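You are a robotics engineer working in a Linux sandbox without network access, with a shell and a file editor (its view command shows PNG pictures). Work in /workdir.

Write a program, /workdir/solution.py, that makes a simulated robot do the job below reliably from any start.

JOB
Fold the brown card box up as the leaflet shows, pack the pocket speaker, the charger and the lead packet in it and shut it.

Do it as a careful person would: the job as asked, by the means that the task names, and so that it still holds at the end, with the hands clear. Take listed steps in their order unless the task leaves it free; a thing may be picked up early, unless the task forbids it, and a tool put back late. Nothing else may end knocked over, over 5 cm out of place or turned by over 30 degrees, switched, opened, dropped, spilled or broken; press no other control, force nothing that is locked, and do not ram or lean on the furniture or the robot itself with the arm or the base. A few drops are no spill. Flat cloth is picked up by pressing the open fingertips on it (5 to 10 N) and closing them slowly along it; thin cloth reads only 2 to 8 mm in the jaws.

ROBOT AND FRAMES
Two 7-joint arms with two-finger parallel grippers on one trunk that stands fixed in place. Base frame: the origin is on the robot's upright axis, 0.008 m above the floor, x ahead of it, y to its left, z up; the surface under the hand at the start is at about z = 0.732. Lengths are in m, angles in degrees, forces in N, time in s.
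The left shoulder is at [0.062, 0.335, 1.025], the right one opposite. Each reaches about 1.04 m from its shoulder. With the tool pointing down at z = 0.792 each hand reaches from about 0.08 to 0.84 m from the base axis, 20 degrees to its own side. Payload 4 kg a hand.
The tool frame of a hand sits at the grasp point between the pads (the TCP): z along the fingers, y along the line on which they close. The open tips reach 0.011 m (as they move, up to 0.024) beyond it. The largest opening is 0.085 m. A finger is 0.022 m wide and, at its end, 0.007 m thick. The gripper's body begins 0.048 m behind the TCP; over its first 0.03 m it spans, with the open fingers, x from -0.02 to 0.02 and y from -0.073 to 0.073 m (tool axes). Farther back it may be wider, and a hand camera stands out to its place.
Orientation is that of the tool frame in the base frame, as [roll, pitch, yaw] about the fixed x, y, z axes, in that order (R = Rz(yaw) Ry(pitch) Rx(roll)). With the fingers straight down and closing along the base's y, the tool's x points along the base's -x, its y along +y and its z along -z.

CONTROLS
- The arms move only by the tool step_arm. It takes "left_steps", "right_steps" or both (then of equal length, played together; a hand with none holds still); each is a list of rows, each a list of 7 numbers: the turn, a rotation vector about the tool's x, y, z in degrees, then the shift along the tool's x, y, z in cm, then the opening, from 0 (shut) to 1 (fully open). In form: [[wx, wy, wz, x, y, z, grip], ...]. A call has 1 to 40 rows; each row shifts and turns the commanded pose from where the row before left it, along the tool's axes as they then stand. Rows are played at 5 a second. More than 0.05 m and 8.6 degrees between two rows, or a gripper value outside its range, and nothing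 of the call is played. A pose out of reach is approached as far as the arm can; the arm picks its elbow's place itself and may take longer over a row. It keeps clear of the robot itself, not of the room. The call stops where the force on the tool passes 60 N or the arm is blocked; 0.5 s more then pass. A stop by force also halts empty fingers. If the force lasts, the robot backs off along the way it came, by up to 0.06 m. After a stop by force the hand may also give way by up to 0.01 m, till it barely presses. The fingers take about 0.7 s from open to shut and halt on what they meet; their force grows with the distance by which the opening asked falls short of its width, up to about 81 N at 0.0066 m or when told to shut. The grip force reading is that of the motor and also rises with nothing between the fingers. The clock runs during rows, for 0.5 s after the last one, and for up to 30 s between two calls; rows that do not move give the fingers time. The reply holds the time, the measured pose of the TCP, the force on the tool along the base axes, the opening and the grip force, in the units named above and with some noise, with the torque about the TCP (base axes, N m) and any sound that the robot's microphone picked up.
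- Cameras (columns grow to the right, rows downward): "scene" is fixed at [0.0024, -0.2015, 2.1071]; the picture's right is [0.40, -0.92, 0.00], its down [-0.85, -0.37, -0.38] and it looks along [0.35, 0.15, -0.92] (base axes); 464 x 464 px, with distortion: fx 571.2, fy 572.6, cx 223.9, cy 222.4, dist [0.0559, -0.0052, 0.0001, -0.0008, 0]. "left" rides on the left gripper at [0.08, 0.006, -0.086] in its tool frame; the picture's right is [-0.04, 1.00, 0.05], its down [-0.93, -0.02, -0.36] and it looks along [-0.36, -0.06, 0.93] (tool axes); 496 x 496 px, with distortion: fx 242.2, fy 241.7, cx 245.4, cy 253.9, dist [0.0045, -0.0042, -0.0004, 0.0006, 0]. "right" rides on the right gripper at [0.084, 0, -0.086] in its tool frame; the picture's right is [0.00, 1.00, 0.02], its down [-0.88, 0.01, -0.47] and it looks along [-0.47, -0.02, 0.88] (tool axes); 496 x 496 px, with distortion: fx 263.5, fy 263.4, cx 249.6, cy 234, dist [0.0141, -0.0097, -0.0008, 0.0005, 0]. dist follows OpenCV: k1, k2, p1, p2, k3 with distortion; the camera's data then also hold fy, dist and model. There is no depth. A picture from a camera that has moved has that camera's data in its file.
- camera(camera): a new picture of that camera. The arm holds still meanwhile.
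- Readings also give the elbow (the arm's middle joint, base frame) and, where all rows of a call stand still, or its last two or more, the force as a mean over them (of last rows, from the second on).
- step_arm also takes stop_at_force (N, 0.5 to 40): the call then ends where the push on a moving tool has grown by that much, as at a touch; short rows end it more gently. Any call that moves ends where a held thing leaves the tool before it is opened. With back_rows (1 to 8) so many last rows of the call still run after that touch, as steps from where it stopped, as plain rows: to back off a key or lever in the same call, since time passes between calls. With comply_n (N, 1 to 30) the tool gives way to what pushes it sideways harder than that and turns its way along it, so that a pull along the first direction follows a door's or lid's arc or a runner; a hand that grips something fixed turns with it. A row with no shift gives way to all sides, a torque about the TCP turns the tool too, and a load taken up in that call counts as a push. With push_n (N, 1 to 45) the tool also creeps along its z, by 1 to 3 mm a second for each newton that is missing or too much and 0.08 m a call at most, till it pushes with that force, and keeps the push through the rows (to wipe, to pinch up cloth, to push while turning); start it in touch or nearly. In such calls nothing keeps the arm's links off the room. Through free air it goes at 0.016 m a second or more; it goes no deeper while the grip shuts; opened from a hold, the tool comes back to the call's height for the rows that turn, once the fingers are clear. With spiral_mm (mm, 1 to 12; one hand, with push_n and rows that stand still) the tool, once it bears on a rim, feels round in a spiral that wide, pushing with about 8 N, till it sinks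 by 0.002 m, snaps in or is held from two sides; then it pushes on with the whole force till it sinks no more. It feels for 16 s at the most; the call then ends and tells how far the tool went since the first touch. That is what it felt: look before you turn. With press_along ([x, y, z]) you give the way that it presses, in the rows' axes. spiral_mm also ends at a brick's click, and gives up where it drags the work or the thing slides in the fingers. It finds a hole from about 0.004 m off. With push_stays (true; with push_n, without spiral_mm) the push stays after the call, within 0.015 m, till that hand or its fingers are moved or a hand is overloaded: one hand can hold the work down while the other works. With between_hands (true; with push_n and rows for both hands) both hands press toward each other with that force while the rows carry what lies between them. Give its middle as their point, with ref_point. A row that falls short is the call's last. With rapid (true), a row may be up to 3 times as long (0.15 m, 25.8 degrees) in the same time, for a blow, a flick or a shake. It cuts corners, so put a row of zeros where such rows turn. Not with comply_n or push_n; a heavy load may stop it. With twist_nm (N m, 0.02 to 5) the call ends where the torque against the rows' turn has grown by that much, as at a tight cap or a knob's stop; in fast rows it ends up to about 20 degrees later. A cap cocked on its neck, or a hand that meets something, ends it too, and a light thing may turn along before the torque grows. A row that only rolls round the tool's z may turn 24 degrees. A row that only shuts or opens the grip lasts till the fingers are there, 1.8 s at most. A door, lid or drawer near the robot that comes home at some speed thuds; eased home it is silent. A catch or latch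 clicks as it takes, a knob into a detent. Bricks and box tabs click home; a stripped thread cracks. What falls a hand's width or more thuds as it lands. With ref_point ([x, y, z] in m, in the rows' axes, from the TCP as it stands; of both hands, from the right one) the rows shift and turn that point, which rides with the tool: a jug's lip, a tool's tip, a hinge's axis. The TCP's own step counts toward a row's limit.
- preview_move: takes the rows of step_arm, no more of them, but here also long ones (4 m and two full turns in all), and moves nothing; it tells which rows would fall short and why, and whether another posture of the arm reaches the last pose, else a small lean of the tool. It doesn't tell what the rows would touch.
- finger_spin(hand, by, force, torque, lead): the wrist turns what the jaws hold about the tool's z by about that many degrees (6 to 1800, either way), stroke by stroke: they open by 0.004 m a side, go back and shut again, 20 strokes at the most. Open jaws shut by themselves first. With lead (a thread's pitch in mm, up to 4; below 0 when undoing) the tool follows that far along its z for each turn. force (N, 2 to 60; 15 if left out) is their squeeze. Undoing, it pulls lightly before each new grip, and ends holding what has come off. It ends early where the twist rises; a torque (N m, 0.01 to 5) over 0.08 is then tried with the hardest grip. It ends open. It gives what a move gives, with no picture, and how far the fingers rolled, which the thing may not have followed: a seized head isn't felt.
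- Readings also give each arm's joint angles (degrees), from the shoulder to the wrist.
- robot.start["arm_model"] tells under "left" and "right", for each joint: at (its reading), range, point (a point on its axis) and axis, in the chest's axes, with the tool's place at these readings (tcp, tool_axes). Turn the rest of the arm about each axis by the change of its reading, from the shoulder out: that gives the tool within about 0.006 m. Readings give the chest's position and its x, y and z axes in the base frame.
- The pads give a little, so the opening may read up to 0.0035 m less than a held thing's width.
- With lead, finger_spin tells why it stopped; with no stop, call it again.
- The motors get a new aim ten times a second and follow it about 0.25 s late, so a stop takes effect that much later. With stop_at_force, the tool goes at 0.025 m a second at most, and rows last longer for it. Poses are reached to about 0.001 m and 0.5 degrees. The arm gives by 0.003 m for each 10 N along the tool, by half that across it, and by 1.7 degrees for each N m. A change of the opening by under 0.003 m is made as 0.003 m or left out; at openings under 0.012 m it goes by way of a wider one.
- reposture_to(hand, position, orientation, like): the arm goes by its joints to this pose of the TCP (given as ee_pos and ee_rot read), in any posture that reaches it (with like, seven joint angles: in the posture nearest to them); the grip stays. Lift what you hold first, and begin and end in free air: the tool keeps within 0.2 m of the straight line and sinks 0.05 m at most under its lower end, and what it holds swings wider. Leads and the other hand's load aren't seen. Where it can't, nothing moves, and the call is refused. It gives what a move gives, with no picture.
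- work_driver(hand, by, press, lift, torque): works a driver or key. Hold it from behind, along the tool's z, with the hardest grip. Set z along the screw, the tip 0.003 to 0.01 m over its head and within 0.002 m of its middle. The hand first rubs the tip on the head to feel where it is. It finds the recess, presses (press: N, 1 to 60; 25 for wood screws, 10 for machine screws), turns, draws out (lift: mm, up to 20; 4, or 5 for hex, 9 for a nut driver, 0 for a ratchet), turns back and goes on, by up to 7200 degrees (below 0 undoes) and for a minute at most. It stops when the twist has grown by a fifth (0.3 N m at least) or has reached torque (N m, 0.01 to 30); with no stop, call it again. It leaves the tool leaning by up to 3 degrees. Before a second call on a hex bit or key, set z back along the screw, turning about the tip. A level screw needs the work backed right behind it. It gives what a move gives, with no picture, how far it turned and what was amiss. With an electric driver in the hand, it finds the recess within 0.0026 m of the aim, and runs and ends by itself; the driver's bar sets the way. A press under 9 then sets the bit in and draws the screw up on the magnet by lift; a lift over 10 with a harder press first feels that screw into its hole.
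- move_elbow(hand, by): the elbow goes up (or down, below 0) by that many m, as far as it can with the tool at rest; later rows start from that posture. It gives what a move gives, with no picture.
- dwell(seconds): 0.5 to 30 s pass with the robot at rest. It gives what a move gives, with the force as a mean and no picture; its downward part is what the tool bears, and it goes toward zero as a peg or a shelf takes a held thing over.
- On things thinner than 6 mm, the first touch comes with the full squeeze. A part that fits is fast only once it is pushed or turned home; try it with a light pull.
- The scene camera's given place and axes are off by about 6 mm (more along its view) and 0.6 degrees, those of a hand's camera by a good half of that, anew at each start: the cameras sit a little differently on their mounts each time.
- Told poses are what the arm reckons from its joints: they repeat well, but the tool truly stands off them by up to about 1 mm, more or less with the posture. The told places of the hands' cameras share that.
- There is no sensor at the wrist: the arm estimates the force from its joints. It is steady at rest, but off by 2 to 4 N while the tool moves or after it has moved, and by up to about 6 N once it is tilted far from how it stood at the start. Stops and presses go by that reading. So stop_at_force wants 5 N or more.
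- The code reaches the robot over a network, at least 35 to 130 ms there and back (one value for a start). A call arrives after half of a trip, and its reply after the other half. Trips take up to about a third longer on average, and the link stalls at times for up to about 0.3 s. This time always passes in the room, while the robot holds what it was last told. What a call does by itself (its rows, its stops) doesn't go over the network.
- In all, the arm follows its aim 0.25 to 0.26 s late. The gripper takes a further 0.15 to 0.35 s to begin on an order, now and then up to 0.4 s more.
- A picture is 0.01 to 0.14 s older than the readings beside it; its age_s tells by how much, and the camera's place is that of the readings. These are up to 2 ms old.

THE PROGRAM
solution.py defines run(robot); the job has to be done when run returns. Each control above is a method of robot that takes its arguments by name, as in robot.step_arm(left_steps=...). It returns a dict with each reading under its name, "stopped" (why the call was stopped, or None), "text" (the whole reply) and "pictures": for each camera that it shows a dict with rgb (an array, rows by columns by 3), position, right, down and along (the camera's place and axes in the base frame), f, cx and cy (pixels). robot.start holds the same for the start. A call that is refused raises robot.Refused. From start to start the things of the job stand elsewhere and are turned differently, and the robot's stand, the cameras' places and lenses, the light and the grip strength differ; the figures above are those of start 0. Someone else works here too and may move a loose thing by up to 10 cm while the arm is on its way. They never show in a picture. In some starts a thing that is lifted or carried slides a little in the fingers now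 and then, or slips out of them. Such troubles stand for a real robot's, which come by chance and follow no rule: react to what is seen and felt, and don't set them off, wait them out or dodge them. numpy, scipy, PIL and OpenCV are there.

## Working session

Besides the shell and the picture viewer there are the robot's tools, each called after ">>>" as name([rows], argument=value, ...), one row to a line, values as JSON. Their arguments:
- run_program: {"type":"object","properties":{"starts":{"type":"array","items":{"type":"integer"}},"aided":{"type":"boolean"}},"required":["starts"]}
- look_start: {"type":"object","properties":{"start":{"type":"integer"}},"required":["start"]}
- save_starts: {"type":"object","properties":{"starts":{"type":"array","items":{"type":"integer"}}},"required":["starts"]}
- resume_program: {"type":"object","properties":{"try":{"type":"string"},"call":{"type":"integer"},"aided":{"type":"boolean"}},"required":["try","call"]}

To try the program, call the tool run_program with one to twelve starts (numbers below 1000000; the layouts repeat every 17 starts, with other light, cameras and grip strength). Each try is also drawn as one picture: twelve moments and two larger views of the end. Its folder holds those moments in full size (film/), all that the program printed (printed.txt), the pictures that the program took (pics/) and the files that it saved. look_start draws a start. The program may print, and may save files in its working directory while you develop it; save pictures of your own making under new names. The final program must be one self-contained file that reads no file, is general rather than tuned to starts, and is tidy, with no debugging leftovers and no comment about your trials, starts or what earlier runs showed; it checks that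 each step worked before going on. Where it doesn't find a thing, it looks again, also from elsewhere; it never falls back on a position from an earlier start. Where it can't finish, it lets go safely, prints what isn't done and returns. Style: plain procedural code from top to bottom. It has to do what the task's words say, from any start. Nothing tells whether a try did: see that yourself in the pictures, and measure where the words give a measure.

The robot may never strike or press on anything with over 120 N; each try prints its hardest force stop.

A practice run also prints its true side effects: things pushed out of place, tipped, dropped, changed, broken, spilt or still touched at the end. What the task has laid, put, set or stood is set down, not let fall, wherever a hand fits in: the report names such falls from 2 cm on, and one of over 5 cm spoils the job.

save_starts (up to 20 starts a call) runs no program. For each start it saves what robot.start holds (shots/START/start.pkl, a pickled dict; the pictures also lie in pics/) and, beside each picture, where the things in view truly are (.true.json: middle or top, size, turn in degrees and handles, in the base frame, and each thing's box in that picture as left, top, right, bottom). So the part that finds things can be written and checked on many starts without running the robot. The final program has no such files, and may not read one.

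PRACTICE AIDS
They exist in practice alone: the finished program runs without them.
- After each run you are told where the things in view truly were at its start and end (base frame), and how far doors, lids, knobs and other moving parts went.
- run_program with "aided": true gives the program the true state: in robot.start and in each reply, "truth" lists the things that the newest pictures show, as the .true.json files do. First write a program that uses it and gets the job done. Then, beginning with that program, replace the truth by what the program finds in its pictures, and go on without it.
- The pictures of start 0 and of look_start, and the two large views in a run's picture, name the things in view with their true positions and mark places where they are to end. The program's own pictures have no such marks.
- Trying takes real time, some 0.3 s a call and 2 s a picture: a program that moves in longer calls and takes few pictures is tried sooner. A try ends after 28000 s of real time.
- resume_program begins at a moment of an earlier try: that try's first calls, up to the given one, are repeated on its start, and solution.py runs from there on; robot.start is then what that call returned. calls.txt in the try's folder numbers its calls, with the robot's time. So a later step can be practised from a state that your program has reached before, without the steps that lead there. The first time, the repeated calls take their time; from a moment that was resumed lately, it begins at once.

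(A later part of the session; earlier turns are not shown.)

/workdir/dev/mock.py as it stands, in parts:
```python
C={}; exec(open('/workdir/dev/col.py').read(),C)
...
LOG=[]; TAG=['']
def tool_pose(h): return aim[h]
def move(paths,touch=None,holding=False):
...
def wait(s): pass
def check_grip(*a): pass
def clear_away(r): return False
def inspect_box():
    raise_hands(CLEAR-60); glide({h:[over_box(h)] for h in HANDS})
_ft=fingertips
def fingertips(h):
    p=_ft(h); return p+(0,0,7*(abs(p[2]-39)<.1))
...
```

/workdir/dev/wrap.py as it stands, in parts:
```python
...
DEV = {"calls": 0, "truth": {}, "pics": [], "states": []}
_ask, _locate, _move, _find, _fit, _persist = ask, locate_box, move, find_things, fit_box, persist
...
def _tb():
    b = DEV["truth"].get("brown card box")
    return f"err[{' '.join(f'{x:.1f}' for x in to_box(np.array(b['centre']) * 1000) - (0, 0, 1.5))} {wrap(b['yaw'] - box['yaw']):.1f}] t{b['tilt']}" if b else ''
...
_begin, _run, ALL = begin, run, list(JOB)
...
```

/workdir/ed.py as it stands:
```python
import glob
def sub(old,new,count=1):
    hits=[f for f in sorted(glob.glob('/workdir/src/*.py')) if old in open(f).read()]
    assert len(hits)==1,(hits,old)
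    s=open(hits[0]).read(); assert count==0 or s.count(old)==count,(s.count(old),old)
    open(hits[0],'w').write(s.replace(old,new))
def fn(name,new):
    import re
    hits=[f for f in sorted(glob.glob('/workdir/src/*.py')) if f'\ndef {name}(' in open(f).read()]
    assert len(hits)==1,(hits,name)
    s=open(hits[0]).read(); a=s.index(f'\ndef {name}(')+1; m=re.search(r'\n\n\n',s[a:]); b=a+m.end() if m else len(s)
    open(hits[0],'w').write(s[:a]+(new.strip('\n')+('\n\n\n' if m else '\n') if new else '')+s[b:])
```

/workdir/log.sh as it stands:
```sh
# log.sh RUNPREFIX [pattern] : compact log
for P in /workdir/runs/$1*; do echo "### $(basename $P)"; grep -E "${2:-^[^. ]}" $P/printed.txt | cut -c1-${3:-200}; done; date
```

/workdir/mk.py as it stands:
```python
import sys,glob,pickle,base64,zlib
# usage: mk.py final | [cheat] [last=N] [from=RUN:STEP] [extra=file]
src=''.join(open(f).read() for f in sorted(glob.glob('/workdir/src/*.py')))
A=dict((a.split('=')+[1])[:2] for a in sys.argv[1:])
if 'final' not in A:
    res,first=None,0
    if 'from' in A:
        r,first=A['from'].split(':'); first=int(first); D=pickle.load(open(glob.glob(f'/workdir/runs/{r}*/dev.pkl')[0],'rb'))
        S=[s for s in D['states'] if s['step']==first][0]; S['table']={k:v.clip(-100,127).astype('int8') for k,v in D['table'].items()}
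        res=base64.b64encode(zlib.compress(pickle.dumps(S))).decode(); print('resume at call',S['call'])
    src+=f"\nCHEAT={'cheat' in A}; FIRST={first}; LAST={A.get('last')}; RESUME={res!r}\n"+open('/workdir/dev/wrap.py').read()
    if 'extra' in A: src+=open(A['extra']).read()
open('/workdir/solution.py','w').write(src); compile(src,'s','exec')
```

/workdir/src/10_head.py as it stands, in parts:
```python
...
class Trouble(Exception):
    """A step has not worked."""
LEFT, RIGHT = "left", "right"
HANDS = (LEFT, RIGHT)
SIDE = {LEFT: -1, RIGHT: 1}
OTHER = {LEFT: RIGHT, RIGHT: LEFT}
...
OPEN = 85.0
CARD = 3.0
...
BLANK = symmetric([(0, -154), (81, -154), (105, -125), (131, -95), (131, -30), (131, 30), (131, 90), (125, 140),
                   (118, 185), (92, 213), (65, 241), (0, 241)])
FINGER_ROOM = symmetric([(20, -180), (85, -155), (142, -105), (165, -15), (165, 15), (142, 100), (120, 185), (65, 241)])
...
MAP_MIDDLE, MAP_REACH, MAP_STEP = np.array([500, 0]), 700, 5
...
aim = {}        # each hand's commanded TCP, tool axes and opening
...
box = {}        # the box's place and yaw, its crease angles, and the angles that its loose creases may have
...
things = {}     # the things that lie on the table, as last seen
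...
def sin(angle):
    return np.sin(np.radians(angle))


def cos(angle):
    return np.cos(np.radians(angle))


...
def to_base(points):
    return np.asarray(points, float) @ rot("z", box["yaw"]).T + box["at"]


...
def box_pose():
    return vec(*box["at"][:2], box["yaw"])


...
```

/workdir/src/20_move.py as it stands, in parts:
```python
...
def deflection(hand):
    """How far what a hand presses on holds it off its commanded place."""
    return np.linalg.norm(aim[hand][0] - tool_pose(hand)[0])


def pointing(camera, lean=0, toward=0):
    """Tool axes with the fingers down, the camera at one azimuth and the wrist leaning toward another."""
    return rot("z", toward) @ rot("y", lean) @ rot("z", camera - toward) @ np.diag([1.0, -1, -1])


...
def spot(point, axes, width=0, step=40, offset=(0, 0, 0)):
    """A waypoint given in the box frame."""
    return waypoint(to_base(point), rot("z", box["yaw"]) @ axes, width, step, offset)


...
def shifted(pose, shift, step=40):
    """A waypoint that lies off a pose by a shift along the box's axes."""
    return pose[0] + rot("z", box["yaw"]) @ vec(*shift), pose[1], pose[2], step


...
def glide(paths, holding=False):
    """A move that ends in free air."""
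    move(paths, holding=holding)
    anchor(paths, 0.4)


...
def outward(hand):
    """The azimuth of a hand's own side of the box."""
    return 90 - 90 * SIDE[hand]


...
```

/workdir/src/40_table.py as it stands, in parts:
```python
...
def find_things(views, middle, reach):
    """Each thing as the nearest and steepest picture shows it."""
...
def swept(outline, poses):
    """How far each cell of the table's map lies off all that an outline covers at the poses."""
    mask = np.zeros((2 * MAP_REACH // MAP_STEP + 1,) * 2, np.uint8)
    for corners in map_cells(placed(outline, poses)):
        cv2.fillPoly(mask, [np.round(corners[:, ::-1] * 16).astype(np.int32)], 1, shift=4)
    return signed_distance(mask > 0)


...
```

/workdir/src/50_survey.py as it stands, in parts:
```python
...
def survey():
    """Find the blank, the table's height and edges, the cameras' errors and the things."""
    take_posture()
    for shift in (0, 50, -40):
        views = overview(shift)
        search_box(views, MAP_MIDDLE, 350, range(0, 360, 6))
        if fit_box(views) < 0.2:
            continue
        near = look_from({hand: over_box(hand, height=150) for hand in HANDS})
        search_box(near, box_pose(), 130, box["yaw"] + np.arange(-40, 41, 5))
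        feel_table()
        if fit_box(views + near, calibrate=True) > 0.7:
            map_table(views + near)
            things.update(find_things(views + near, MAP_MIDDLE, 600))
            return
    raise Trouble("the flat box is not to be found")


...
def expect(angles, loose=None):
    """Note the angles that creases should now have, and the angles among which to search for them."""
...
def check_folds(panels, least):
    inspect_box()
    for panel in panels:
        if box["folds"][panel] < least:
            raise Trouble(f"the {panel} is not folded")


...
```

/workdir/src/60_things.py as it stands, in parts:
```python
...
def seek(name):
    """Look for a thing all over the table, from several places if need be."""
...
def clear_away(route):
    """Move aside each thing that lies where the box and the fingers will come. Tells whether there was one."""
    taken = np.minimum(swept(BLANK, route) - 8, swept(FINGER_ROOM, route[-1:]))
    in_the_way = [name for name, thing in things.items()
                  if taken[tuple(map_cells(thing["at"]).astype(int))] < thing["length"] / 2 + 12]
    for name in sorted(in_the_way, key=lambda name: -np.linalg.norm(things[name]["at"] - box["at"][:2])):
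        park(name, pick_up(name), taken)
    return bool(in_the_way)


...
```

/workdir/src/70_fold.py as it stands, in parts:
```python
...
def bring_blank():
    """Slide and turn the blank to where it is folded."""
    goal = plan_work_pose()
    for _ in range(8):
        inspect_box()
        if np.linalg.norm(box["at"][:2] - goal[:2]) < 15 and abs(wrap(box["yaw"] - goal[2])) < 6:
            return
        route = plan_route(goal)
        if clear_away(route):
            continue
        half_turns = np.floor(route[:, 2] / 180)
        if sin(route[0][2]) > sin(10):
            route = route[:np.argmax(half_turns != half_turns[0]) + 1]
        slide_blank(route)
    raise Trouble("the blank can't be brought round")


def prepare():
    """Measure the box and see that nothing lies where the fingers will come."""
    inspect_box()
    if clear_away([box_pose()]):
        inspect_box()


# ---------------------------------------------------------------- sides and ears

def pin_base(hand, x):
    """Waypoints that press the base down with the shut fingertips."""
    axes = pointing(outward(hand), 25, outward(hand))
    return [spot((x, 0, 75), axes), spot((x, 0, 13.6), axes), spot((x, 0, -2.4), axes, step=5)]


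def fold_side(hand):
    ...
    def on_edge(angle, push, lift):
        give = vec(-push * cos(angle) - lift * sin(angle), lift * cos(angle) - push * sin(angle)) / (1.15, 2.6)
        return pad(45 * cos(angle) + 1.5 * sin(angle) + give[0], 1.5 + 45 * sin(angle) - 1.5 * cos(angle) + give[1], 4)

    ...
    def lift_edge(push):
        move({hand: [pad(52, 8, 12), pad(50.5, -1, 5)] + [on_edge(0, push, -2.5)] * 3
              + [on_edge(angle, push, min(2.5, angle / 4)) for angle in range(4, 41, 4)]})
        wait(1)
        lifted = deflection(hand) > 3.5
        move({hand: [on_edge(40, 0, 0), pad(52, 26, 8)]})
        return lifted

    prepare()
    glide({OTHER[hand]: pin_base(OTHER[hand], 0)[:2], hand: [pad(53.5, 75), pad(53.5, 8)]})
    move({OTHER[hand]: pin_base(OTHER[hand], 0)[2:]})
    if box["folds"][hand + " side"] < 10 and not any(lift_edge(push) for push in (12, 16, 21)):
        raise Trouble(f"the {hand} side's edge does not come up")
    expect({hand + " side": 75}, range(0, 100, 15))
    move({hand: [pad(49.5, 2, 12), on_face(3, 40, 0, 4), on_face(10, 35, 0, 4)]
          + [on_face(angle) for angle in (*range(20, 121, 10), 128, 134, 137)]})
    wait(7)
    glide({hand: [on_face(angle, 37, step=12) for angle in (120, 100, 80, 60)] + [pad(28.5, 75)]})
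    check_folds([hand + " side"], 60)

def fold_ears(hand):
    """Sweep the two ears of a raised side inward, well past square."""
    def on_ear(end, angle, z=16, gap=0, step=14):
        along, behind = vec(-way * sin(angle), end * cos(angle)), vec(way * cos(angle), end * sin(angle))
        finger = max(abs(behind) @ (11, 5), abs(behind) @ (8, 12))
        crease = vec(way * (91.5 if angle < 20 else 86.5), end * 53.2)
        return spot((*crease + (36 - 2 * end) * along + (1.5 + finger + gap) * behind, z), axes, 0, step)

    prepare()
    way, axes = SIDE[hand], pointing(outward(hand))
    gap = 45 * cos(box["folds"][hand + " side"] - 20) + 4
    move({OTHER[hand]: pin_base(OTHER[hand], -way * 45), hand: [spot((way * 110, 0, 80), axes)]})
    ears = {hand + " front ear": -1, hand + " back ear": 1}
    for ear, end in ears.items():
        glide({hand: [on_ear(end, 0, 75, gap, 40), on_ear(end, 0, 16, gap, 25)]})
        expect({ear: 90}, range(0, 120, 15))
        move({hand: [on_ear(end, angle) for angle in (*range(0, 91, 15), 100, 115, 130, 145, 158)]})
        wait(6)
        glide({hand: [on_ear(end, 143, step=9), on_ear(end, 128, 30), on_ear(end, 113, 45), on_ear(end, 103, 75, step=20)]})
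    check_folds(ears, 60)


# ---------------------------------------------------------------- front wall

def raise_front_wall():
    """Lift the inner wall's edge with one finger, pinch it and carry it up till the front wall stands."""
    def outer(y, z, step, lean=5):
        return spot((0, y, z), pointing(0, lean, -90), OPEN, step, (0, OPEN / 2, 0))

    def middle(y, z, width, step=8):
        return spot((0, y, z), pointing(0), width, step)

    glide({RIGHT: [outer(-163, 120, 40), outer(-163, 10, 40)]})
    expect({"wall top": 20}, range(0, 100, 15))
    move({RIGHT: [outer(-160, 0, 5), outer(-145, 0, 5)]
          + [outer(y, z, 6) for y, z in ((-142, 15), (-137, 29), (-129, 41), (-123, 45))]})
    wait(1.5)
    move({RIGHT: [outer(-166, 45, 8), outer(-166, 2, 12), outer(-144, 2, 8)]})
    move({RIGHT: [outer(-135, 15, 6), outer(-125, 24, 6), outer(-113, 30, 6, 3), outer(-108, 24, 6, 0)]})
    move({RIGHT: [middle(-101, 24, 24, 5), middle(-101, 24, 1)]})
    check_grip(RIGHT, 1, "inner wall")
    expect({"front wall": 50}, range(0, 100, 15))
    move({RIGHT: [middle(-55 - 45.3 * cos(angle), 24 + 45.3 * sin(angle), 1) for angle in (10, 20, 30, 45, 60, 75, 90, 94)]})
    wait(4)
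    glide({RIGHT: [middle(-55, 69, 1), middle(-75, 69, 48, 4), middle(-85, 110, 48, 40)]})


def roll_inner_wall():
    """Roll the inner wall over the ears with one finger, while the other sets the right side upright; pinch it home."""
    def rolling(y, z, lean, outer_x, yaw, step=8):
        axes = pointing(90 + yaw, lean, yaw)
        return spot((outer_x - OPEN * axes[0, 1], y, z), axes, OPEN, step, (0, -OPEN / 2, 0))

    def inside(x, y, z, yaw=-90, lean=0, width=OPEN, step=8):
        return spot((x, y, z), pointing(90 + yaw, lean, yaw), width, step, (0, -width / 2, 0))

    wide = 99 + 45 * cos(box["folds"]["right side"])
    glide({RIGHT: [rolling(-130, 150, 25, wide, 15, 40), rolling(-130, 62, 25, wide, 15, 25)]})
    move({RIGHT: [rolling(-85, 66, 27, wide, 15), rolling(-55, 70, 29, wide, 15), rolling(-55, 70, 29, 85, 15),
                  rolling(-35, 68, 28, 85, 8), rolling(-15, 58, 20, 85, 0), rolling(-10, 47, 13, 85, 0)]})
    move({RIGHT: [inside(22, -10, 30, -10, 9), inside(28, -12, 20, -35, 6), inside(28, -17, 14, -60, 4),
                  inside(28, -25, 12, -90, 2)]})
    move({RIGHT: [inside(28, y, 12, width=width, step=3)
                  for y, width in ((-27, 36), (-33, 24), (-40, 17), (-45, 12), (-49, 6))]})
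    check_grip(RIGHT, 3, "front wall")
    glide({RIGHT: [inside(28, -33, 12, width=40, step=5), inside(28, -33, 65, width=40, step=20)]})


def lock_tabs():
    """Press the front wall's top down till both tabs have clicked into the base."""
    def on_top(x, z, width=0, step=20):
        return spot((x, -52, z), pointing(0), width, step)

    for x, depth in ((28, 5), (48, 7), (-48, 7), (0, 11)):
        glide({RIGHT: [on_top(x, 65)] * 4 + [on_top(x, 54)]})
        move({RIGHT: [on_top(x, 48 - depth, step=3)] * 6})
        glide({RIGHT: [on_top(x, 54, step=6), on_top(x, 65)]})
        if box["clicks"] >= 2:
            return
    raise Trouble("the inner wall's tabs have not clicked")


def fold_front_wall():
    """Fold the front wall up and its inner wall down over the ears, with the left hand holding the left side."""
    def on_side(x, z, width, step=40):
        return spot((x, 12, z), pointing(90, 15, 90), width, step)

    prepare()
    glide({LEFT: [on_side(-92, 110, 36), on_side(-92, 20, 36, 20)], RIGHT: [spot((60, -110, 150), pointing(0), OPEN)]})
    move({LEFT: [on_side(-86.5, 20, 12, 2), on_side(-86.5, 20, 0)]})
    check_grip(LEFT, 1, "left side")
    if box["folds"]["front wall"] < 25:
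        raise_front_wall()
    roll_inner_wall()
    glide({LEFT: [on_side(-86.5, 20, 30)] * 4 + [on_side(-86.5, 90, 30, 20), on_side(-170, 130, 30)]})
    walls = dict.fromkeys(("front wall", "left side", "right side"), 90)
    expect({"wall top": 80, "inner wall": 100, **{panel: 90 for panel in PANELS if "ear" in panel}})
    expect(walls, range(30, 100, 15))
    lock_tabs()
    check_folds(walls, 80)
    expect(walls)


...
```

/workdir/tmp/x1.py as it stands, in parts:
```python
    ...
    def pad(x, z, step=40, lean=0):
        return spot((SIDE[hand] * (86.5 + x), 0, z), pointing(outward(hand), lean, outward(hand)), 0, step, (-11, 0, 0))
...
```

```bash
cd /workdir
cat > tmp/e2.py <<'E'
from ed import *
sub('spot((x, 0, -2.4), axes, step=5)','spot((x, 0, -10), axes, step=5)')
sub('''        move({hand: [pad(52, 8, 12), pad(50.5, -1, 5)] + [on_edge(0, push, -2.5)] * 3
              + [on_edge(angle, push, min(2.5, angle / 4)) for angle in range(4, 41, 4)]})
        wait(1)
        lifted = deflection(hand) > 3.5
        move({hand: [on_edge(40, 0, 0), pad(52, 26, 8)]})
''','''        move({hand: [pad(52, 8, 12), pad(50.5, -1, 5), on_edge(0, push, -2.5)]})
        slid_to = to_base((fingertips(hand)[0] - SIDE[hand] * 142.8, 0, 0))
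        move({hand: [on_edge(angle, push - angle / 8, 0) for angle in range(4, 41, 4)]})
        wait(1)
        lifted = deflection(hand) > 3
        box["at"] = slid_to
        move({hand: [on_edge(40, 0, 0), pad(52, 26, 8)]})
''')
sub('(12, 16, 21)','(15, 19, 23)')
fn('raise_front_wall','''
def raise_front_wall():
    """Lift the inner wall's edge with one finger, pinch it and carry it up till the front wall stands."""
    def outer(y, z, step, lean=5):
        return spot((0, y, z), pointing(0, lean, -90), OPEN, step, (0, OPEN / 2, 0))

    def middle(y, z, width, step=8):
        return spot((0, y, z), pointing(0), width, step)

    glide({RIGHT: [outer(-163, 120, 40), outer(-163, 10, 40)]})
    expect({"inner wall": 20}, range(-45, 136, 15))
    move({RIGHT: [outer(-160, -1, 5)] + [outer(-137, -1, 5)] * 2
          + [outer(y, z, 5) for y, z in ((-134, 10), (-129, 20), (-122, 28), (-114, 34))] + [outer(-106, 36, 5, 0)]})
    move({RIGHT: [middle(-101, 34, 24, 5), middle(-101, 27, 16, 3), middle(-101, 27, 1)]})
    check_grip(RIGHT, 1, "inner wall")
    expect({"front wall": 50}, range(0, 100, 15))
    move({RIGHT: [middle(-55 - 45.3 * cos(angle), 27 + 45.3 * sin(angle), 1)
                  for angle in (10, 20, 30, 45, 60, 75, 90, 94)]})
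    wait(4)
    glide({RIGHT: [middle(-55, 72, 1), middle(-75, 72, 48, 4), middle(-85, 110, 48, 40)]})
''')
fn('roll_inner_wall','''
def astride(y, z, width, lean=0, step=3, x=28, yaw=-90):
    """The right hand over the front wall, given by the tip of the finger that is inside the box."""
    return spot((x, y, z), pointing(90 + yaw, lean, yaw), width, step, (0, -width / 2, 0))


def roll_inner_wall():
    """Roll the inner wall over the ears with one finger, while the other sets the right side upright.

    That finger then swings round the corner to the front.
    """
    def rolling(y, z, lean, outer_x, yaw, step=8):
        return astride(y, z, OPEN, lean, step, outer_x - OPEN * cos(lean) * cos(yaw), yaw)

    wide = 99 + 45 * cos(box["folds"]["right side"])
    glide({RIGHT: [rolling(-130, 150, 25, wide, 15, 40), rolling(-130, 62, 25, wide, 15, 25)]})
    expect({"wall top": 45})
    move({RIGHT: [rolling(-85, 66, 27, wide, 15), rolling(-55, 70, 29, wide, 15), rolling(-55, 70, 29, 85, 15),
                  rolling(-35, 68, 28, 85, 8), rolling(-15, 58, 20, 85, 0), rolling(-11, 45, 14, 85, 0)]})
    move({RIGHT: [astride(-24 + 11 * cos(yaw), 41, OPEN, 14, 8, x, yaw)
                  for x, yaw in ((22, -10), (28, -35), (28, -60), (28, -90))]})


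def fold_inner_wall_down():
    """Close the fingers astride the front wall, so that one backs it and the other folds the inner wall against it."""
    move({RIGHT: [astride(-25, 40, 36, 14, 1.6)] * 2})
    move({RIGHT: [astride(-29, 28, 30, 10), astride(-37, 19, 21, 5), astride(-45, 15, 13), astride(-50, 15, 6)]})
    check_grip(RIGHT, 3, "front wall")
''')
fn('lock_tabs','''
def lock_tabs():
    """Press the front wall's top down between the right fingers till both tabs have clicked into the base."""
    def on_top(z, step=30):
        return spot((-35, -53, z), pointing(180, 20, 180), 0, step, (11, 0, 0))

    glide({LEFT: [spot((-100, -30, 90), pointing(150, 20, 180)), on_top(70), on_top(56)]})
    for depth in (6, 9, 12, 15):
        move({LEFT: [on_top(56)] * 3 + [on_top(48 - depth, 3)] * 3, RIGHT: [astride(-47, 15, 12.5, step=10)]})
        move({RIGHT: [astride(-50, 15, 6, step=1)] * 4})
        if box["clicks"] >= 2:
            return
    raise Trouble("the inner wall's tabs have not clicked")
''')
sub('''    roll_inner_wall()
    glide({LEFT: [on_side(-86.5, 20, 30)] * 4 + [on_side(-86.5, 90, 30, 20), on_side(-170, 130, 30)]})
''','''    if box["folds"]["wall top"] + box["folds"]["inner wall"] < 90:
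        roll_inner_wall()
    else:
        glide({RIGHT: [astride(-24, 120, OPEN, 14, 40), astride(-24, 52, OPEN, 14, 20)]})
    fold_inner_wall_down()
    glide({LEFT: [on_side(-86.5, 20, 30)] * 4 + [on_side(-86.5, 75, 30, 20)]})
    lock_tabs()
    glide({LEFT: [shifted(tool_pose(LEFT), (0, 0, 12), 6)] * 3 + [shifted(tool_pose(LEFT), (-30, 0, 70))],
           RIGHT: [astride(-38, 15, 30, step=20)] * 3 + [astride(-38, 110, 30, step=25)]})
''')
sub('''    lock_tabs()
    check_folds(walls, 80)''','''    check_folds(walls, 80)''')
sub('''    check_folds(ears, 60)
''','''    check_folds(ears, 60)
    expect(dict.fromkeys(ears, 90))
''')
sub('''            things.update(find_things(views + near, MAP_MIDDLE, 600))
            return
''','''            things.update(find_things(views + near, MAP_MIDDLE, 600))
            return
''')
sub('''    taken = np.minimum(swept(BLANK, route) - 8, swept(FINGER_ROOM, route[-1:]))
''','''    for name in THINGS:
        if name not in things:
            seek(name)
            return True
    taken = np.minimum(swept(BLANK, route) - 8, swept(FINGER_ROOM, route[-1:]))
''')
sub('''    """Move aside each thing that lies where the box and the fingers will come. Tells whether there was one."""''','''    """Find the things and move aside those that lie where the box and the fingers will come.

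    Tells whether there was anything to do.
    """''')
fn('prepare','''
def prepare():
    """Measure the box and see that nothing lies where the fingers will come."""
    for _ in range(5):
        inspect_box()
        if not clear_away([box_pose()]):
            return
    raise Trouble("the things stay in the way")
''')
sub('''    for _ in range(8):
        inspect_box()''','''    for _ in range(12):
        inspect_box()''')
E
PYTHONPATH=. python3 tmp/e2.py && python3 mk.py cheat && cat dev/mock.py tmp/t7.py
```

```text
C={}; exec(open('/workdir/dev/col.py').read(),C)
exec(open('/workdir/dev/off.py').read())
box.update(at=vec(0,0,0),yaw=-90.,folds=dict.fromkeys(PANELS,0.),loose={})
C['setbox']((0,0),-90,0)
LOG=[]; TAG=['']
def tool_pose(h): return aim[h]
def move(paths,touch=None,holding=False):
    import inspect as I
    tag=[f.function for f in I.stack() if f.function not in('move','glide')][0]
    for i in range(max(map(len,paths.values()))):
        ends={h:p[min(i,len(p)-1)] for h,p in paths.items()}
        T=stretch({h:aim[h] for h in paths},ends)
        for k in range(len(list(T.values())[0])):
            for h in T: aim[h]=T[h][k]
            LOG.append((tag,dict(aim)))
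def wait(s): pass
def check_grip(*a): pass
def clear_away(r): return False
def inspect_box():
    raise_hands(CLEAR-60); glide({h:[over_box(h)] for h in HANDS})
_ft=fingertips
def fingertips(h):
    p=_ft(h); return p+(0,0,7*(abs(p[2]-39)<.1))
for h in HANDS: aim[h]=over_box(h)[:3]
for _,step,*a in JOB[2:]:
    if step is not pack: step(*a)
exec(open('dev/mock.py').read())
im=np.full((700,1000),400.); worst={}
for tag,A in LOG[::2]:
    H={h:C['place'](A[h]) for h in HANDS}; P=np.vstack([v for h in HANDS for v in H[h].values()]); P=P[(abs(P[:,0])<499)&(abs(P[:,1])<349)]
    np.minimum.at(im,((350-P[:,1]).astype(int),(P[:,0]+500).astype(int)),P[:,2])
    g=C['gaps'](H[LEFT],H[RIGHT],25)
    if g:
        d=int(g.split()[0].split(':')[1]); worst[tag]=min(worst.get(tag,(99,'')),(d,g))
print(*worst.items(),sep='\n'); print(len(LOG)/5)
im=ndimage.minimum_filter(im,7); o=cv2.applyColorMap((im.clip(0,300)/300*255).astype(np.uint8),cv2.COLORMAP_JET)
for P in (HAND_ROOM,FINGER_ROOM): cv2.polylines(o,[(np.array(P)*(1,-1)+(500,350)).astype(np.int32)],True,(255,255,255))
o[50::100]=0;o[:,::100]=0
cv2.imwrite('tmp/b.png',o)
```

```bash
cd /workdir && PYTHONPATH=. python3 - <<'E'
from ed import *
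sub('''        slid_to = to_base((fingertips(hand)[0] - SIDE[hand] * 142.8, 0, 0))
''','''        x, _, z = fingertips(hand)
        slid_to = to_base((x - SIDE[hand] * 142.8, 0, 0)) if z < CARD - 1 else box["at"]
''')
s=open('dev/mock.py').read()
s=s.replace("def wait(s): pass","def wait(s): pass\ndef deflection(h): return 5\nbox['clicks']=2").replace("p=_ft(h); return","p=_ft(h)\n    if p[2]<0: p[2]=3\n    return")
open('dev/mock.py','w').write(s)
E
python3 tmp/t7.py; python3 mk.py cheat
```

```text
('raise_front_wall', (21, 'link+/link-:21'))
('roll_inner_wall', (22, 'link+/link-:22'))
('lock_tabs', (0, 'block/block:0 block/cyl:2 cyl/block:2 palm/block:6 spring+/block:6'))
('fold_front_wall', (0, 'block/cyl:0 spring+/block:2 spring-/block:2 palm/block:6 link+/block:8'))
('raise_hands', (16, 'block/block:16'))
('tuck_flap', (13, 'cam/link-:13 link-/cam:15'))
190.4
```

```bash
cd /workdir && grep -n "block" dev/col.py | cut -c1-250; cat > tmp/t10.py <<'E'
exec(open('dev/mock.py').read())
for tag,A in LOG:
    if tag in sys.argv[1:]:
        H={h:C['place'](A[h]) for h in HANDS}; g=C['gaps'](H[LEFT],H[RIGHT],15)
        aim.update(A)
        if g: print(tag,_ft(LEFT).round(),_ft(RIGHT).round(),g[:50])
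E
python3 tmp/t10.py lock_tabs fold_front_wall | awk 'NR%4==1'
```

```text
50:    H['block']=prism(rc(-25,25,-120,-83),-53,-28,4); H['cam']=prism(rc(-25,25,-112,-78),40,100,4); H['vis']=prism(rc(-46,46,-170,-130),35,78,4)
lock_tabs [-43. -47.  78.] [ 28. -53.  15.] block/cyl:14 spring+/block:14
lock_tabs [-25. -53.  60.] [ 28. -53.  15.] block/cyl:1 spring+/block:2 spring-/block:2 palm/b
lock_tabs [-25. -53.  51.] [ 28. -53.  15.] block/cyl:1 cyl/block:3 spring+/block:5 spring-/bl
lock_tabs [-25. -53.  46.] [ 28. -53.  15.] block/block:0 cyl/block:1 block/cyl:2 palm/block:6
lock_tabs [-25. -53.  46.] [ 28. -53.  15.] block/block:0 block/cyl:2 cyl/block:2 palm/block:6
fold_front_wall [-25. -53.  58.] [ 28. -53.  15.] block/cyl:0 spring+/block:2 spring-/block:2 palm/b
```

```bash
cd /workdir && PYTHONPATH=. python3 - <<'E'
from ed import *
sub('step=3, x=28, yaw=-90','step=3, x=36, yaw=-90')
sub('((22, -10), (28, -35), (28, -60), (28, -90))','((22, -10), (28, -35), (32, -60), (36, -90))')
sub('spot((-35, -53, z), pointing(180, 20, 180), 0, step, (11, 0, 0))','spot((-70, -53, z), pointing(180, 20, 180), 0, step, (11, 0, 0))')
E
python3 tmp/t7.py; python3 mk.py cheat
```

```text
('raise_front_wall', (21, 'link+/link-:21'))
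('roll_inner_wall', (22, 'link+/link-:22'))
('tuck_flap', (13, 'cam/link-:13 link-/cam:15'))
190.4
```

>>> run_program(starts=[7,8,11,14], aided=true)

```text
start 7: the program ran to its end; ended at 427 s after 190 calls; force stops 0; side effects: none; picture: runs/045_start7/film.png
truly, at the start (base frame, m): brown card box middle [0.416, 0.137, 0.734], turned 104.0 degrees; pocket speaker middle [0.462, -0.221, 0.743], turned 131.0 degrees; brown card box inside top [0.414, 0.136, 0.735], turned 104.0 degrees; charger middle [0.247, 0.335, 0.742], turned -124.0 degrees; lead packet middle [0.462, 0.435, 0.741], turned 6.0 degrees; leaflet middle [0.658, -0.208, 0.865], turned -88.0 degrees; brown card box right front ear middle [0.469, 0.262, 0.734], turned to -0.0 degrees (shut 90.0, open 0.0); brown card box right side middle [0.389, 0.243, 0.734], turned to 0.0 degrees (shut 90.0, open 0.0); wash basket middle [0.667, -0.64, 0.772], turned -85.0 degrees; brown card box inner wall middle [0.542, 0.168, 0.734], turned to -0.0 degrees (shut 90.0, open 0.0); brown card box wall top middle [0.518, 0.162, 0.734], turned to -0.0 degrees (shut 90.0, open 0.0); brown card box front wall middle [0.492, 0.156, 0.734], turned to -0.0 degrees (shut 90.0, open 0.0)
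truly, at the end (base frame, m): brown card box middle [0.437, 0.257, 0.734], turned -109.0 degrees; pocket speaker middle [0.462, -0.221, 0.743], turned 131.0 degrees; brown card box inside top [0.439, 0.257, 0.735], turned -109.0 degrees; charger middle [0.318, 0.48, 0.742], turned -124.0 degrees; lead packet middle [0.477, 0.505, 0.741], turned 6.0 degrees; brown card box inner wall middle [0.372, 0.279, 0.792], turned to 28.5 degrees (shut 90.0, open 0.0); brown card box right front ear middle [0.363, 0.207, 0.767], turned to 88.1 degrees (shut 90.0, open 0.0); brown card box left back ear middle [0.509, 0.302, 0.76], turned to 89.4 degrees (shut 90.0, open 0.0); brown card box left side middle [0.466, 0.343, 0.756], turned to 80.1 degrees (shut 90.0, open 0.0); brown card box wall top middle [0.358, 0.284, 0.772], turned to 52.5 degrees (shut 90.0, open 0.0); brown card box right side middle [0.406, 0.166, 0.754], turned to 63.6 degrees (shut 90.0, open 0.0); brown card box left front ear middle [0.406, 0.333, 0.761], turned to 88.9 degrees (shut 90.0, open 0.0); brown card box front wall middle [0.37, 0.28, 0.751], turned to 51.0 degrees (shut 90.0, open 0.0); brown card box right back ear middle [0.465, 0.17, 0.765], turned to 88.6 degrees (shut 90.0, open 0.0); brown card box back wall middle [0.512, 0.232, 0.734], turned to -0.0 degrees (shut 90.0, open 0.0); brown card box left lid wing middle [0.616, 0.3, 0.734], turned to 0.3 degrees (shut 90.0, open 0.0)
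truly, parts that move: brown card box right front ear turns from 90 (shut) to 0 (open) degrees: -0 at the start, -0.4 to 151.2 on the way, 88.1 at the end; brown card box right side turns from 90 (shut) to 0 (open) degrees: 0 at the start, 0 to 134.4 on the way, 63.6 at the end; brown card box inner wall turns from 90 (shut) to 0 (open) degrees: -0 at the start, -9.8 to 57.6 on the way, 28.5 at the end; brown card box wall top turns from 90 (shut) to 0 (open) degrees: -0 at the start, -0 to 98.7 on the way, 52.5 at the end; brown card box front wall turns from 90 (shut) to 0 (open) degrees: -0 at the start, -0 to 90.2 on the way, 51 at the end; brown card box right back ear turns from 90 (shut) to 0 (open) degrees: 0 at the start, -0.4 to 151.7 on the way, 88.6 at the end; brown card box right lid wing turns from 90 (shut) to 0 (open) degrees: 0 at the start, 0 to 0.1 on the way, 0.1 at the end; brown card box left front ear turns from 90 (shut) to 0 (open) degrees: -0 at the start, -2.3 to 156.1 on the way, 88.9 at the end

start 8: the program ran to its end; ended at 208 s after 110 calls; force stops 0; side effects: none; picture: runs/045_start8/film.png
truly, at the start (base frame, m): brown card box middle [0.632, 0.033, 0.747], turned -98.0 degrees; pocket speaker middle [0.669, -0.266, 0.757], turned 41.0 degrees; brown card box inside top [0.634, 0.032, 0.749], turned -98.0 degrees; charger middle [0.6, 0.292, 0.755], turned -102.0 degrees; lead packet middle [0.738, 0.21, 0.754], turned -112.0 degrees; brown card box left front ear middle [0.565, 0.151, 0.747], turned to -0.0 degrees (shut 90.0, open 0.0); brown card box right front ear middle [0.537, -0.065, 0.747], turned to -0.0 degrees (shut 90.0, open 0.0); brown card box left side middle [0.646, 0.141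, 0.747], turned to 0.0 degrees (shut 90.0, open 0.0); brown card box right side middle [0.618, -0.076, 0.747], turned to 0.0 degrees (shut 90.0, open 0.0); brown card box inner wall middle [0.503, 0.05, 0.747], turned to 0.0 degrees (shut 90.0, open 0.0); brown card box wall top middle [0.528, 0.046, 0.747], turned to -0.0 degrees (shut 90.0, open 0.0); brown card box front wall middle [0.553, 0.043, 0.747], turned to -0.0 degrees (shut 90.0, open 0.0); brown card box right back ear middle [0.696, -0.086, 0.747], turned to 0.0 degrees (shut 90.0, open 0.0); brown card box left back ear middle [0.724, 0.13, 0.747], turned to 0.0 degrees (shut 90.0, open 0.0)
truly, at the end (base frame, m): brown card box middle [0.57, 0.106, 0.747], turned -84.0 degrees; pocket speaker middle [0.669, -0.266, 0.757], turned 41.0 degrees; brown card box inside top [0.571, 0.107, 0.749], turned -84.0 degrees; charger middle [0.6, 0.292, 0.755], turned -102.0 degrees; lead packet middle [0.695, 0.357, 0.754], turned -112.0 degrees; brown card box right side middle [0.582, -0.002, 0.747], turned to 0.3 degrees (shut 90.0, open 0.0); brown card box front wall middle [0.491, 0.098, 0.747], turned to 0.0 degrees (shut 90.0, open 0.0); brown card box left side middle [0.557, 0.215, 0.747], turned to 0.0 degrees (shut 90.0, open 0.0); brown card box back wall middle [0.648, 0.115, 0.747], turned to 0.0 degrees (shut 90.0, open 0.0); brown card box right front ear middle [0.5, -0.011, 0.747], turned to 0.0 degrees (shut 90.0, open 0.0); brown card box right back ear middle [0.66, 0.007, 0.747], turned to 0.0 degrees (shut 90.0, open 0.0); brown card box wall top middle [0.465, 0.095, 0.747], turned to -0.0 degrees (shut 90.0, open 0.0); brown card box left back ear middle [0.636, 0.223, 0.747],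 turned to 0.0 degrees (shut 90.0, open 0.0); brown card box left front ear middle [0.476, 0.206, 0.747], turned to 0.0 degrees (shut 90.0, open 0.0); brown card box inner wall middle [0.44, 0.092, 0.747], turned to -0.0 degrees (shut 90.0, open 0.0); brown card box lid middle [0.722, 0.124, 0.747], turned to -0.0 degrees (shut 90.0, open 0.0)
truly, parts that move: brown card box left front ear turns from 90 (shut) to 0 (open) degrees: -0 at the start, -0 to -0 on the way, 0 at the end; brown card box right front ear turns from 90 (shut) to 0 (open) degrees: -0 at the start, -0 to -0 on the way, 0 at the end; brown card box left side turns from 90 (shut) to 0 (open) degrees: 0 at the start, 0 to 0 on the way, 0 at the end; brown card box right side turns from 90 (shut) to 0 (open) degrees: 0 at the start, 0 to 0.7 on the way, 0.3 at the end; brown card box inner wall turns from 90 (shut) to 0 (open) degrees: 0 at the start, 0 to 0 on the way, -0 at the end; brown card box wall top turns from 90 (shut) to 0 (open) degrees: -0 at the start, -0 to -0 on the way, -0 at the end; brown card box front wall turns from 90 (shut) to 0 (open) degrees: -0 at the start, -0 to 0.1 on the way, 0 at the end; brown card box right back ear turns from 90 (shut) to 0 (open) degrees: 0 at the start, 0 to 0 on the way, 0 at the end

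start 11: the program ran to its end; ended at 755 s after 374 calls; force stops 0; side effects: lead packet broken; picture: runs/045_start11/film.png
truly, at the start (base frame, m): brown card box middle [0.436, 0.179, 0.733], turned -179.0 degrees; pocket speaker middle [0.32, 0.449, 0.741], turned 99.0 degrees; brown card box inside top [0.436, 0.177, 0.734], turned -179.0 degrees; charger middle [0.416, 0.492, 0.742], turned 25.0 degrees; lead packet middle [0.571, -0.105, 0.741], turned 8.0 degrees; brown card box right lid wing middle [0.341, 0.021, 0.733], turned to 0.0 degrees (shut 90.0, open 0.0); brown card box right back ear middle [0.329, 0.098, 0.733], turned to 0.0 degrees (shut 90.0, open 0.0); brown card box back wall middle [0.438, 0.1, 0.733], turned to -0.0 degrees (shut 90.0, open 0.0); brown card box lid middle [0.439, 0.026, 0.733], turned to -0.0 degrees (shut 90.0, open 0.0); brown card box right side middle [0.327, 0.176, 0.733], turned to 0.0 degrees (shut 90.0, open 0.0); brown card box lid flap middle [0.441, -0.044, 0.733], turned to 0.0 degrees (shut 90.0, open 0.0); brown card box left lid wing middle [0.538, 0.025, 0.733], turned to 0.0 degrees (shut 90.0, open 0.0); brown card box left back ear middle [0.547, 0.103, 0.733], turned to 0.0 degrees (shut 90.0, open 0.0); brown card box right front ear middle [0.325, 0.258, 0.733], turned to -0.0 degrees (shut 90.0, open 0.0); brown card box front wall middle [0.434, 0.258, 0.733], turned to -0.0 degrees (shut 90.0, open 0.0); brown card box left side middle [0.545, 0.181, 0.733], turned to 0.0 degrees (shut 90.0, open 0.0)
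truly, at the end (base frame, m): brown card box middle [0.453, 0.213, 0.733], turned -94.0 degrees; brown card box inside top [0.455, 0.212, 0.734], turned -94.0 degrees; brown card box left lid wing middle [0.464, 0.294, 0.761], turned to 88.7 degrees (shut 90.0, open 0.0); brown card box right lid wing middle [0.452, 0.13, 0.761], turned to 90.0 degrees (shut 90.0, open 0.0); brown card box left side middle [0.459, 0.299, 0.756], turned to 89.2 degrees (shut 90.0, open 0.0); brown card box right side middle [0.447, 0.126, 0.756], turned to 90.4 degrees (shut 90.0, open 0.0); brown card box lid middle [0.46, 0.212, 0.778], turned to 93.2 degrees (shut 90.0, open 0.0); brown card box wall top middle [0.4, 0.216, 0.779], turned to 80.7 degrees (shut 90.0, open 0.0); brown card box back wall middle [0.511, 0.209, 0.756], turned to 87.2 degrees (shut 90.0, open 0.0); brown card box lid flap middle [0.408, 0.216, 0.759], turned to 86.4 degrees (shut 90.0, open 0.0); brown card box inner wall middle [0.404, 0.216, 0.757], turned to 98.3 degrees (shut 90.0, open 0.0); brown card box front wall middle [0.397, 0.216, 0.756], turned to 89.4 degrees (shut 90.0, open 0.0); leaflet middle [0.781, -0.116, 0.864], turned -78.0 degrees
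truly, parts that move: brown card box right lid wing turns from 90 (shut) to 0 (open) degrees: 0 at the start, 0 to 155.2 on the way, 90 at the end; brown card box right back ear turns from 90 (shut) to 0 (open) degrees: 0 at the start, -2.1 to 152.2 on the way, 89.4 at the end; brown card box back wall turns from 90 (shut) to 0 (open) degrees: -0 at the start, -0.3 to 90.6 on the way, 87.2 at the end; brown card box lid turns from 90 (shut) to 0 (open) degrees: -0 at the start, -0.5 to 93.2 on the way, 93.2 at the end; brown card box right side turns from 90 (shut) to 0 (open) degrees: 0 at the start, 0 to 135.4 on the way, 90.4 at the end; brown card box lid flap turns from 90 (shut) to 0 (open) degrees: 0 at the start, -1.1 to 117.1 on the way, 86.4 at the end; brown card box left lid wing turns from 90 (shut) to 0 (open) degrees: 0 at the start, -0.2 to 152 on the way, 88.7 at the end; brown card box left back ear turns from 90 (shut) to 0 (open) degrees: 0 at the start, -2.8 to 151.4 on the way, 89.3 at the end

start 14: the program ran to its end; ended at 427 s after 213 calls; force stops 0; side effects: none; picture: runs/045_start14/film.png
truly, at the start (base frame, m): brown card box middle [0.548, -0.146, 0.742], turned -83.0 degrees; pocket speaker middle [0.374, 0.043, 0.75], turned 81.0 degrees; brown card box inside top [0.55, -0.145, 0.743], turned -83.0 degrees; charger middle [0.539, 0.088, 0.75], turned 34.0 degrees; lead packet middle [0.424, -0.332, 0.749], turned 0.0 degrees; brown card box right front ear middle [0.479, -0.263, 0.742], turned to -0.0 degrees (shut 90.0, open 0.0); brown card box right side middle [0.561, -0.254, 0.742], turned to 0.0 degrees (shut 90.0, open 0.0); brown card box left front ear middle [0.454, -0.047, 0.742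], turned to -0.0 degrees (shut 90.0, open 0.0); brown card box front wall middle [0.469, -0.155, 0.742], turned to -0.0 degrees (shut 90.0, open 0.0); brown card box wall top middle [0.443, -0.158, 0.742], turned to -0.0 degrees (shut 90.0, open 0.0); brown card box inner wall middle [0.418, -0.161, 0.742], turned to 0.0 degrees (shut 90.0, open 0.0); brown card box left side middle [0.535, -0.037, 0.742], turned to 0.0 degrees (shut 90.0, open 0.0); brown card box right back ear middle [0.639, -0.245, 0.742], turned to 0.0 degrees (shut 90.0, open 0.0); brown card box left back ear middle [0.613, -0.028, 0.742], turned to 0.0 degrees (shut 90.0, open 0.0); brown card box back wall middle [0.627, -0.136, 0.742], turned to -0.0 degrees (shut 90.0, open 0.0); leaflet middle [0.589, -0.573, 0.873], turned -106.0 degrees
truly, at the end (base frame, m): brown card box middle [0.494, -0.004, 0.742], turned -84.0 degrees; pocket speaker middle [0.445, 0.23, 0.75], turned 81.0 degrees; brown card box inside top [0.496, -0.004, 0.743], turned -84.0 degrees; charger middle [0.57, 0.209, 0.75], turned 34.0 degrees; lead packet middle [0.424, -0.332, 0.749], turned 0.0 degrees; brown card box inner wall middle [0.425, -0.011, 0.798], turned to 70.4 degrees (shut 90.0, open 0.0); brown card box wall top middle [0.409, -0.012, 0.781], turned to 18.3 degrees (shut 90.0, open 0.0); brown card box right front ear middle [0.446, -0.071, 0.769], turned to 87.3 degrees (shut 90.0, open 0.0); brown card box left back ear middle [0.541, 0.066, 0.768], turned to 90.2 degrees (shut 90.0, open 0.0); brown card box left side middle [0.485, 0.086, 0.764], turned to 79.8 degrees (shut 90.0, open 0.0); brown card box front wall middle [0.424, -0.011, 0.76], turned to 52.2 degrees (shut 90.0, open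 0.0); brown card box right side middle [0.503, -0.094, 0.764], turned to 80.2 degrees (shut 90.0, open 0.0); brown card box right back ear middle [0.554, -0.064, 0.768], turned to 88.8 degrees (shut 90.0, open 0.0); brown card box back wall middle [0.573, 0.004, 0.742], turned to 0.0 degrees (shut 90.0, open 0.0); brown card box left lid wing middle [0.64, 0.109, 0.742], turned to 0.1 degrees (shut 90.0, open 0.0); brown card box lid middle [0.647, 0.011, 0.742], turned to 0.1 degrees (shut 90.0, open 0.0)
truly, parts that move: brown card box right front ear turns from 90 (shut) to 0 (open) degrees: -0 at the start, -2.6 to 153 on the way, 87.3 at the end; brown card box right side turns from 90 (shut) to 0 (open) degrees: 0 at the start, 0 to 135.7 on the way, 80.2 at the end; brown card box left front ear turns from 90 (shut) to 0 (open) degrees: -0 at the start, -2.2 to 153.9 on the way, 89.5 at the end; brown card box front wall turns from 90 (shut) to 0 (open) degrees: -0 at the start, -0.2 to 90.7 on the way, 52.2 at the end; brown card box wall top turns from 90 (shut) to 0 (open) degrees: -0 at the start, -1.4 to 72.3 on the way, 18.3 at the end; brown card box inner wall turns from 90 (shut) to 0 (open) degrees: 0 at the start, -2.5 to 123.8 on the way, 70.4 at the end; brown card box left side turns from 90 (shut) to 0 (open) degrees: 0 at the start, 0 to 135 on the way, 79.8 at the end; brown card box right back ear turns from 90 (shut) to 0 (open) degrees: 0 at the start, -2.6 to 153.1 on the way, 88.8 at the end
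```

```bash
cd /workdir && ./log.sh 045 '^(>>|[a-z]|St|CH|Tr|END)' 170
```

```text
### 045_start11
the right hand does not hold the inner wall; trying again
>> 136 ['stopped in row 5 (right hand): the held thing left the tool; the commanded pose is now the measured one']
>> 166 ['heard: click, click']
>> 290 ['stopped in row 3 (right hand): the held thing left the tool; the commanded pose is now the measured one']
the arm stopped: stopped in row 3 (right hand): the held thing left the tool; the commanded pose is now the measured one; trying again
>> 316 ['heard: crack', 'stopped in row 3 (right hand): the held thing left the tool; the commanded pose is now the measured one']
the arm stopped: stopped in row 3 (right hand): the held thing left the tool; the commanded pose is now the measured one; trying again
CHEAT lid
END 374 t=754 FW89 WT81 IW98 BW87 LID93 FLA86 RS90 RFE90 RBE89 RW90 LS89 LFE90 LBE89 LW89 err[-0.4 -1.8 0.1 -0.1] t0
### 045_start14
the right hand does not hold the inner wall; trying again
>> 168 ['stopped in row 11 (right hand): the held thing left the tool; the commanded pose is now the measured one']
the inner wall's tabs have not clicked; trying again
CHEAT inner wall
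Stopped, as the right hand does not hold the front wall. Not done: folding and locking the front wall, folding the back wall, the wings and the flap, packing the pocket s
END 213 t=427 FW52 WT18 IW70 RS80 RFE87 RBE89 LS80 LFE90 LBE90 err[0.0 5.2 0.7 1.1] t0
### 045_start7
the right hand does not hold the inner wall; trying again
>> 155 ['stopped in row 5 (right hand): the held thing left the tool; the commanded pose is now the measured one']
CHEAT inner wall
the right hand does not hold the front wall; trying again
CHEAT inner wall
>> 188 ['stops so far: 1', 'stopped in row 18 (right hand): the arm was blocked; the commanded pose is now the measured one']
Stopped, as the arm stopped: stopped in row 18 (right hand): the arm was blocked; the commanded pose is now the measured one. Not done: folding and locking the front wall
>> 189 ['stops so far: 1']
>> 190 ['stops so far: 1']
END 190 t=427 FW51 WT52 IW28 RS64 RFE88 RBE89 LS80 LFE89 LBE89 err[-22.5 -0.1 0.8 -4.9] t0
### 045_start8
the right side's edge does not come up; trying again
the right side's edge does not come up; trying again
Stopped, as the right side's edge does not come up. Not done: folding the right side, folding the left side, folding the right ears, folding the left ears, folding and lo
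END 110 t=208  err[1.3 3.5 0.1 -0.3] t0
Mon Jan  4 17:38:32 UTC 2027
```

```bash
cd /workdir && cat > lg.sh <<'E'
# lg.sh RUN FROMREGEX TOREGEX [width]: compact move log
sed -n "/$2/,/$3/p" /workdir/runs/$1*/printed.txt | grep -vE "THG|look_at_box|raise_hands" | sed -E 's/ (RFE|RBE|LFE|LBE)(8[5-9]|9[0-5])//g; s/^\. //; s/ t0$//; s/-0( |\])/0\1/g; s/_[a-z_]*:/:/' | cut -c1-${4:-190}
E
chmod +x lg.sh; ./lg.sh 045_start8 "step 2" trying; for s in 7 11 14; do ./lg.sh 045_start$s "step 6" "trying" | tail -n +5; done
```

```text
== step 2 fold_side ('right',) call 53 t=99
LOC 56 [0.93] 562 77 276 err[0.2 -0.8 0.1 0.5] t0  0.1s
57 102 fold:1072 L[-1 1 13] e[1 0 1] F[-2 3 2] w0.0/38 R[151 0 8] e[0 0 0] F[0 -3 0] w0.0/33 |  err[0.2 -0.8 0.1 0.5]
58 104 fold:1073 L[0 2 7] e[0 -2 -17] F[-8 -6 35] w0.0/37 |  err[0.2 -0.8 0.1 0.5]
59 106 lift:1061 R[143 0 1] e[-13 0 -2] F[17 -3 3] w0.0/37 |  err[0.2 -0.8 0.1 0.5]
60 110 lift:1064 R[126 0 28] e[0 0 -1] F[-1 0 -2] w0.0/33 |  err[0.2 -0.8 0.1 0.5]
62 113 lift:1068 R[149 1 27] e[0 -1 -1] F[-1 1 0] w0.0/33 |  err[1.3 -0.9 0.1 0.5]
63 115 lift:1061 R[140 2 1] e[-13 -2 -2] F[17 -3 4] w0.0/37 |  err[-2.4 1.5 0.1 0.5]
64 118 lift:1064 R[123 1 26] e[0 -1 0] F[0 -1 -2] w0.0/33 |  err[-2.4 1.5 0.1 0.5]
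66 121 lift:1068 R[149 0 27] e[0 0 -1] F[1 -1 0] w0.0/33 |  err[0.6 1.5 0.1 0.5]
67 124 lift:1061 R[137 2 1] e[-14 -2 -2] F[18 -2 5] w0.0/37 |  err[-5.4 2.2 0.1 -0.5]
68 126 lift:1064 R[121 0 25] e[0 0 0] F[1 -2 -2] w0.0/34 |  err[-5.4 2.2 0.1 -0.5]
70 130 lift:1068 R[150 0 27] e[0 0 -1] F[0 -1 -1] w0.0/33 |  err[0.4 2.2 0.1 -0.5]
the right side's edge does not come up; trying again
151 317 raise:1117 R[1 -120 13] e[-1 0 1] F[0 1 0] w85.0/0 | RS73 LS90 err[0.7 0.0 0.8 0.6]
152 322 raise:1119 R[-1 -71 44] e[0 7 -8] F[4 -8 12] w85.0/2 | FW2 WT44 IW22 RS73 LS90 err[-0.8 10.0 1.8 1.6] t2
153 325 raise:1121 R[0 -117 42] e[0 15 -15] F[12 -17 24] w0.4/77 | FW2 WT38 IW24 RS73 LS90 err[-0.8 10.0 1.8 1.6] t2
the right hand does not hold the inner wall; trying again
132 274 raise:1117 R[0 -120 14] e[0 0 0] F[0 0 2] w85.0/0 | RS74 LS90 err[-0.5 -1.6 0.1 -0.5]
133 279 raise:1119 R[-1 -68 43] e[1 5 -7] F[4 -6 12] w85.0/1 | FW1 WT15 IW60 RS74 LS90 err[-1.6 8.3 1.1 1.5] t1
134 283 raise:1121 R[-1 -100 44] e[1 -1 -17] F[6 -3 26] w0.0/78 | FW1 WT2 IW86 RS74 LS90 err[-1.6 8.3 1.1 1.5] t1
the right hand does not hold the inner wall; trying again
164 307 raise:1117 R[0 -121 14] e[0 1 0] F[0 1 2] w85.0/0 | RS74 LS90 err[-0.1 0.5 0.7 0.1]
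165 312 raise:1119 R[1 -68 41] e[-1 5 -5] F[5 -8 13] w85.0/2 | FW1 WT14 IW54 RS74 LS90 err[-2.4 12.6 1.7 2.1] t1
166 315 raise:1121 R[1 -99 43] e[-1 -2 -16] F[10 -6 33] w0.0/88 | WT2 IW84 RS74 LS90 err[-2.4 12.6 2.7 2.1] t1
the right hand does not hold the inner wall; trying again
```

```bash
cd /workdir && cat > tmp/x1.py <<'E'

def exp(hand):
    def pad(x, z, step=40, yaw=0, lean=0):
        return spot((SIDE[hand] * (86.5 + x), 0, z), pointing(outward(hand)+yaw, lean, outward(hand)), 0, step, (-11, 0, 0))
    def face(x, z, step=40, yaw=0, lean=0):
        return spot((SIDE[hand] * (86.5 + x), 0, z), pointing(90+yaw, lean, 0), 30, step, (0, 15, 0))
    prepare()
    glide({OTHER[hand]: pin_base(OTHER[hand], -45)[:2], hand: [pad(53.5, 75), pad(53.5, 8)]})
    move({OTHER[hand]: pin_base(OTHER[hand], -45)[2:]})
    for f,yaw,lean,push,speed in [(pad,0,0,6,.5),(pad,0,0,13,.5),(pad,0,0,13,1.2),(pad,0,0,6,3),(pad,0,-4,13,3),(pad,20,0,13,3),(pad,20,0,13,.7),(face,0,0,13,.7),(face,0,0,13,3),(face,0,5,13,3),(face,0,5,6,3)]:
        _move({hand:[f(53,12,20,yaw,lean)]*3+[f(52,-1,5,yaw,lean),f(45-push,-1,4,yaw,lean)]})
        s=f'X {f.__name__} yaw{yaw} lean{lean} push{push} v{speed}: z0 {fingertips(hand)[2]:.1f} d{deflection(hand):.0f}'
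        for z in (4,10):
            _move({hand:[f(45-push,z,speed,yaw,lean)]}); s+=f" | z{fingertips(hand)[2]:.1f} d{deflection(hand):.0f} h{45*sin(DEV['truth']['right side']['now']):.1f}"
        print(s,_tb())
        _move({hand:[f(53,10,8,yaw,lean)]})
ALL[2]=('x',exp,RIGHT)
E
python3 mk.py cheat from=043_start8:2 last=3 extra=tmp/x1.py
```

```text
resume at call 54
```

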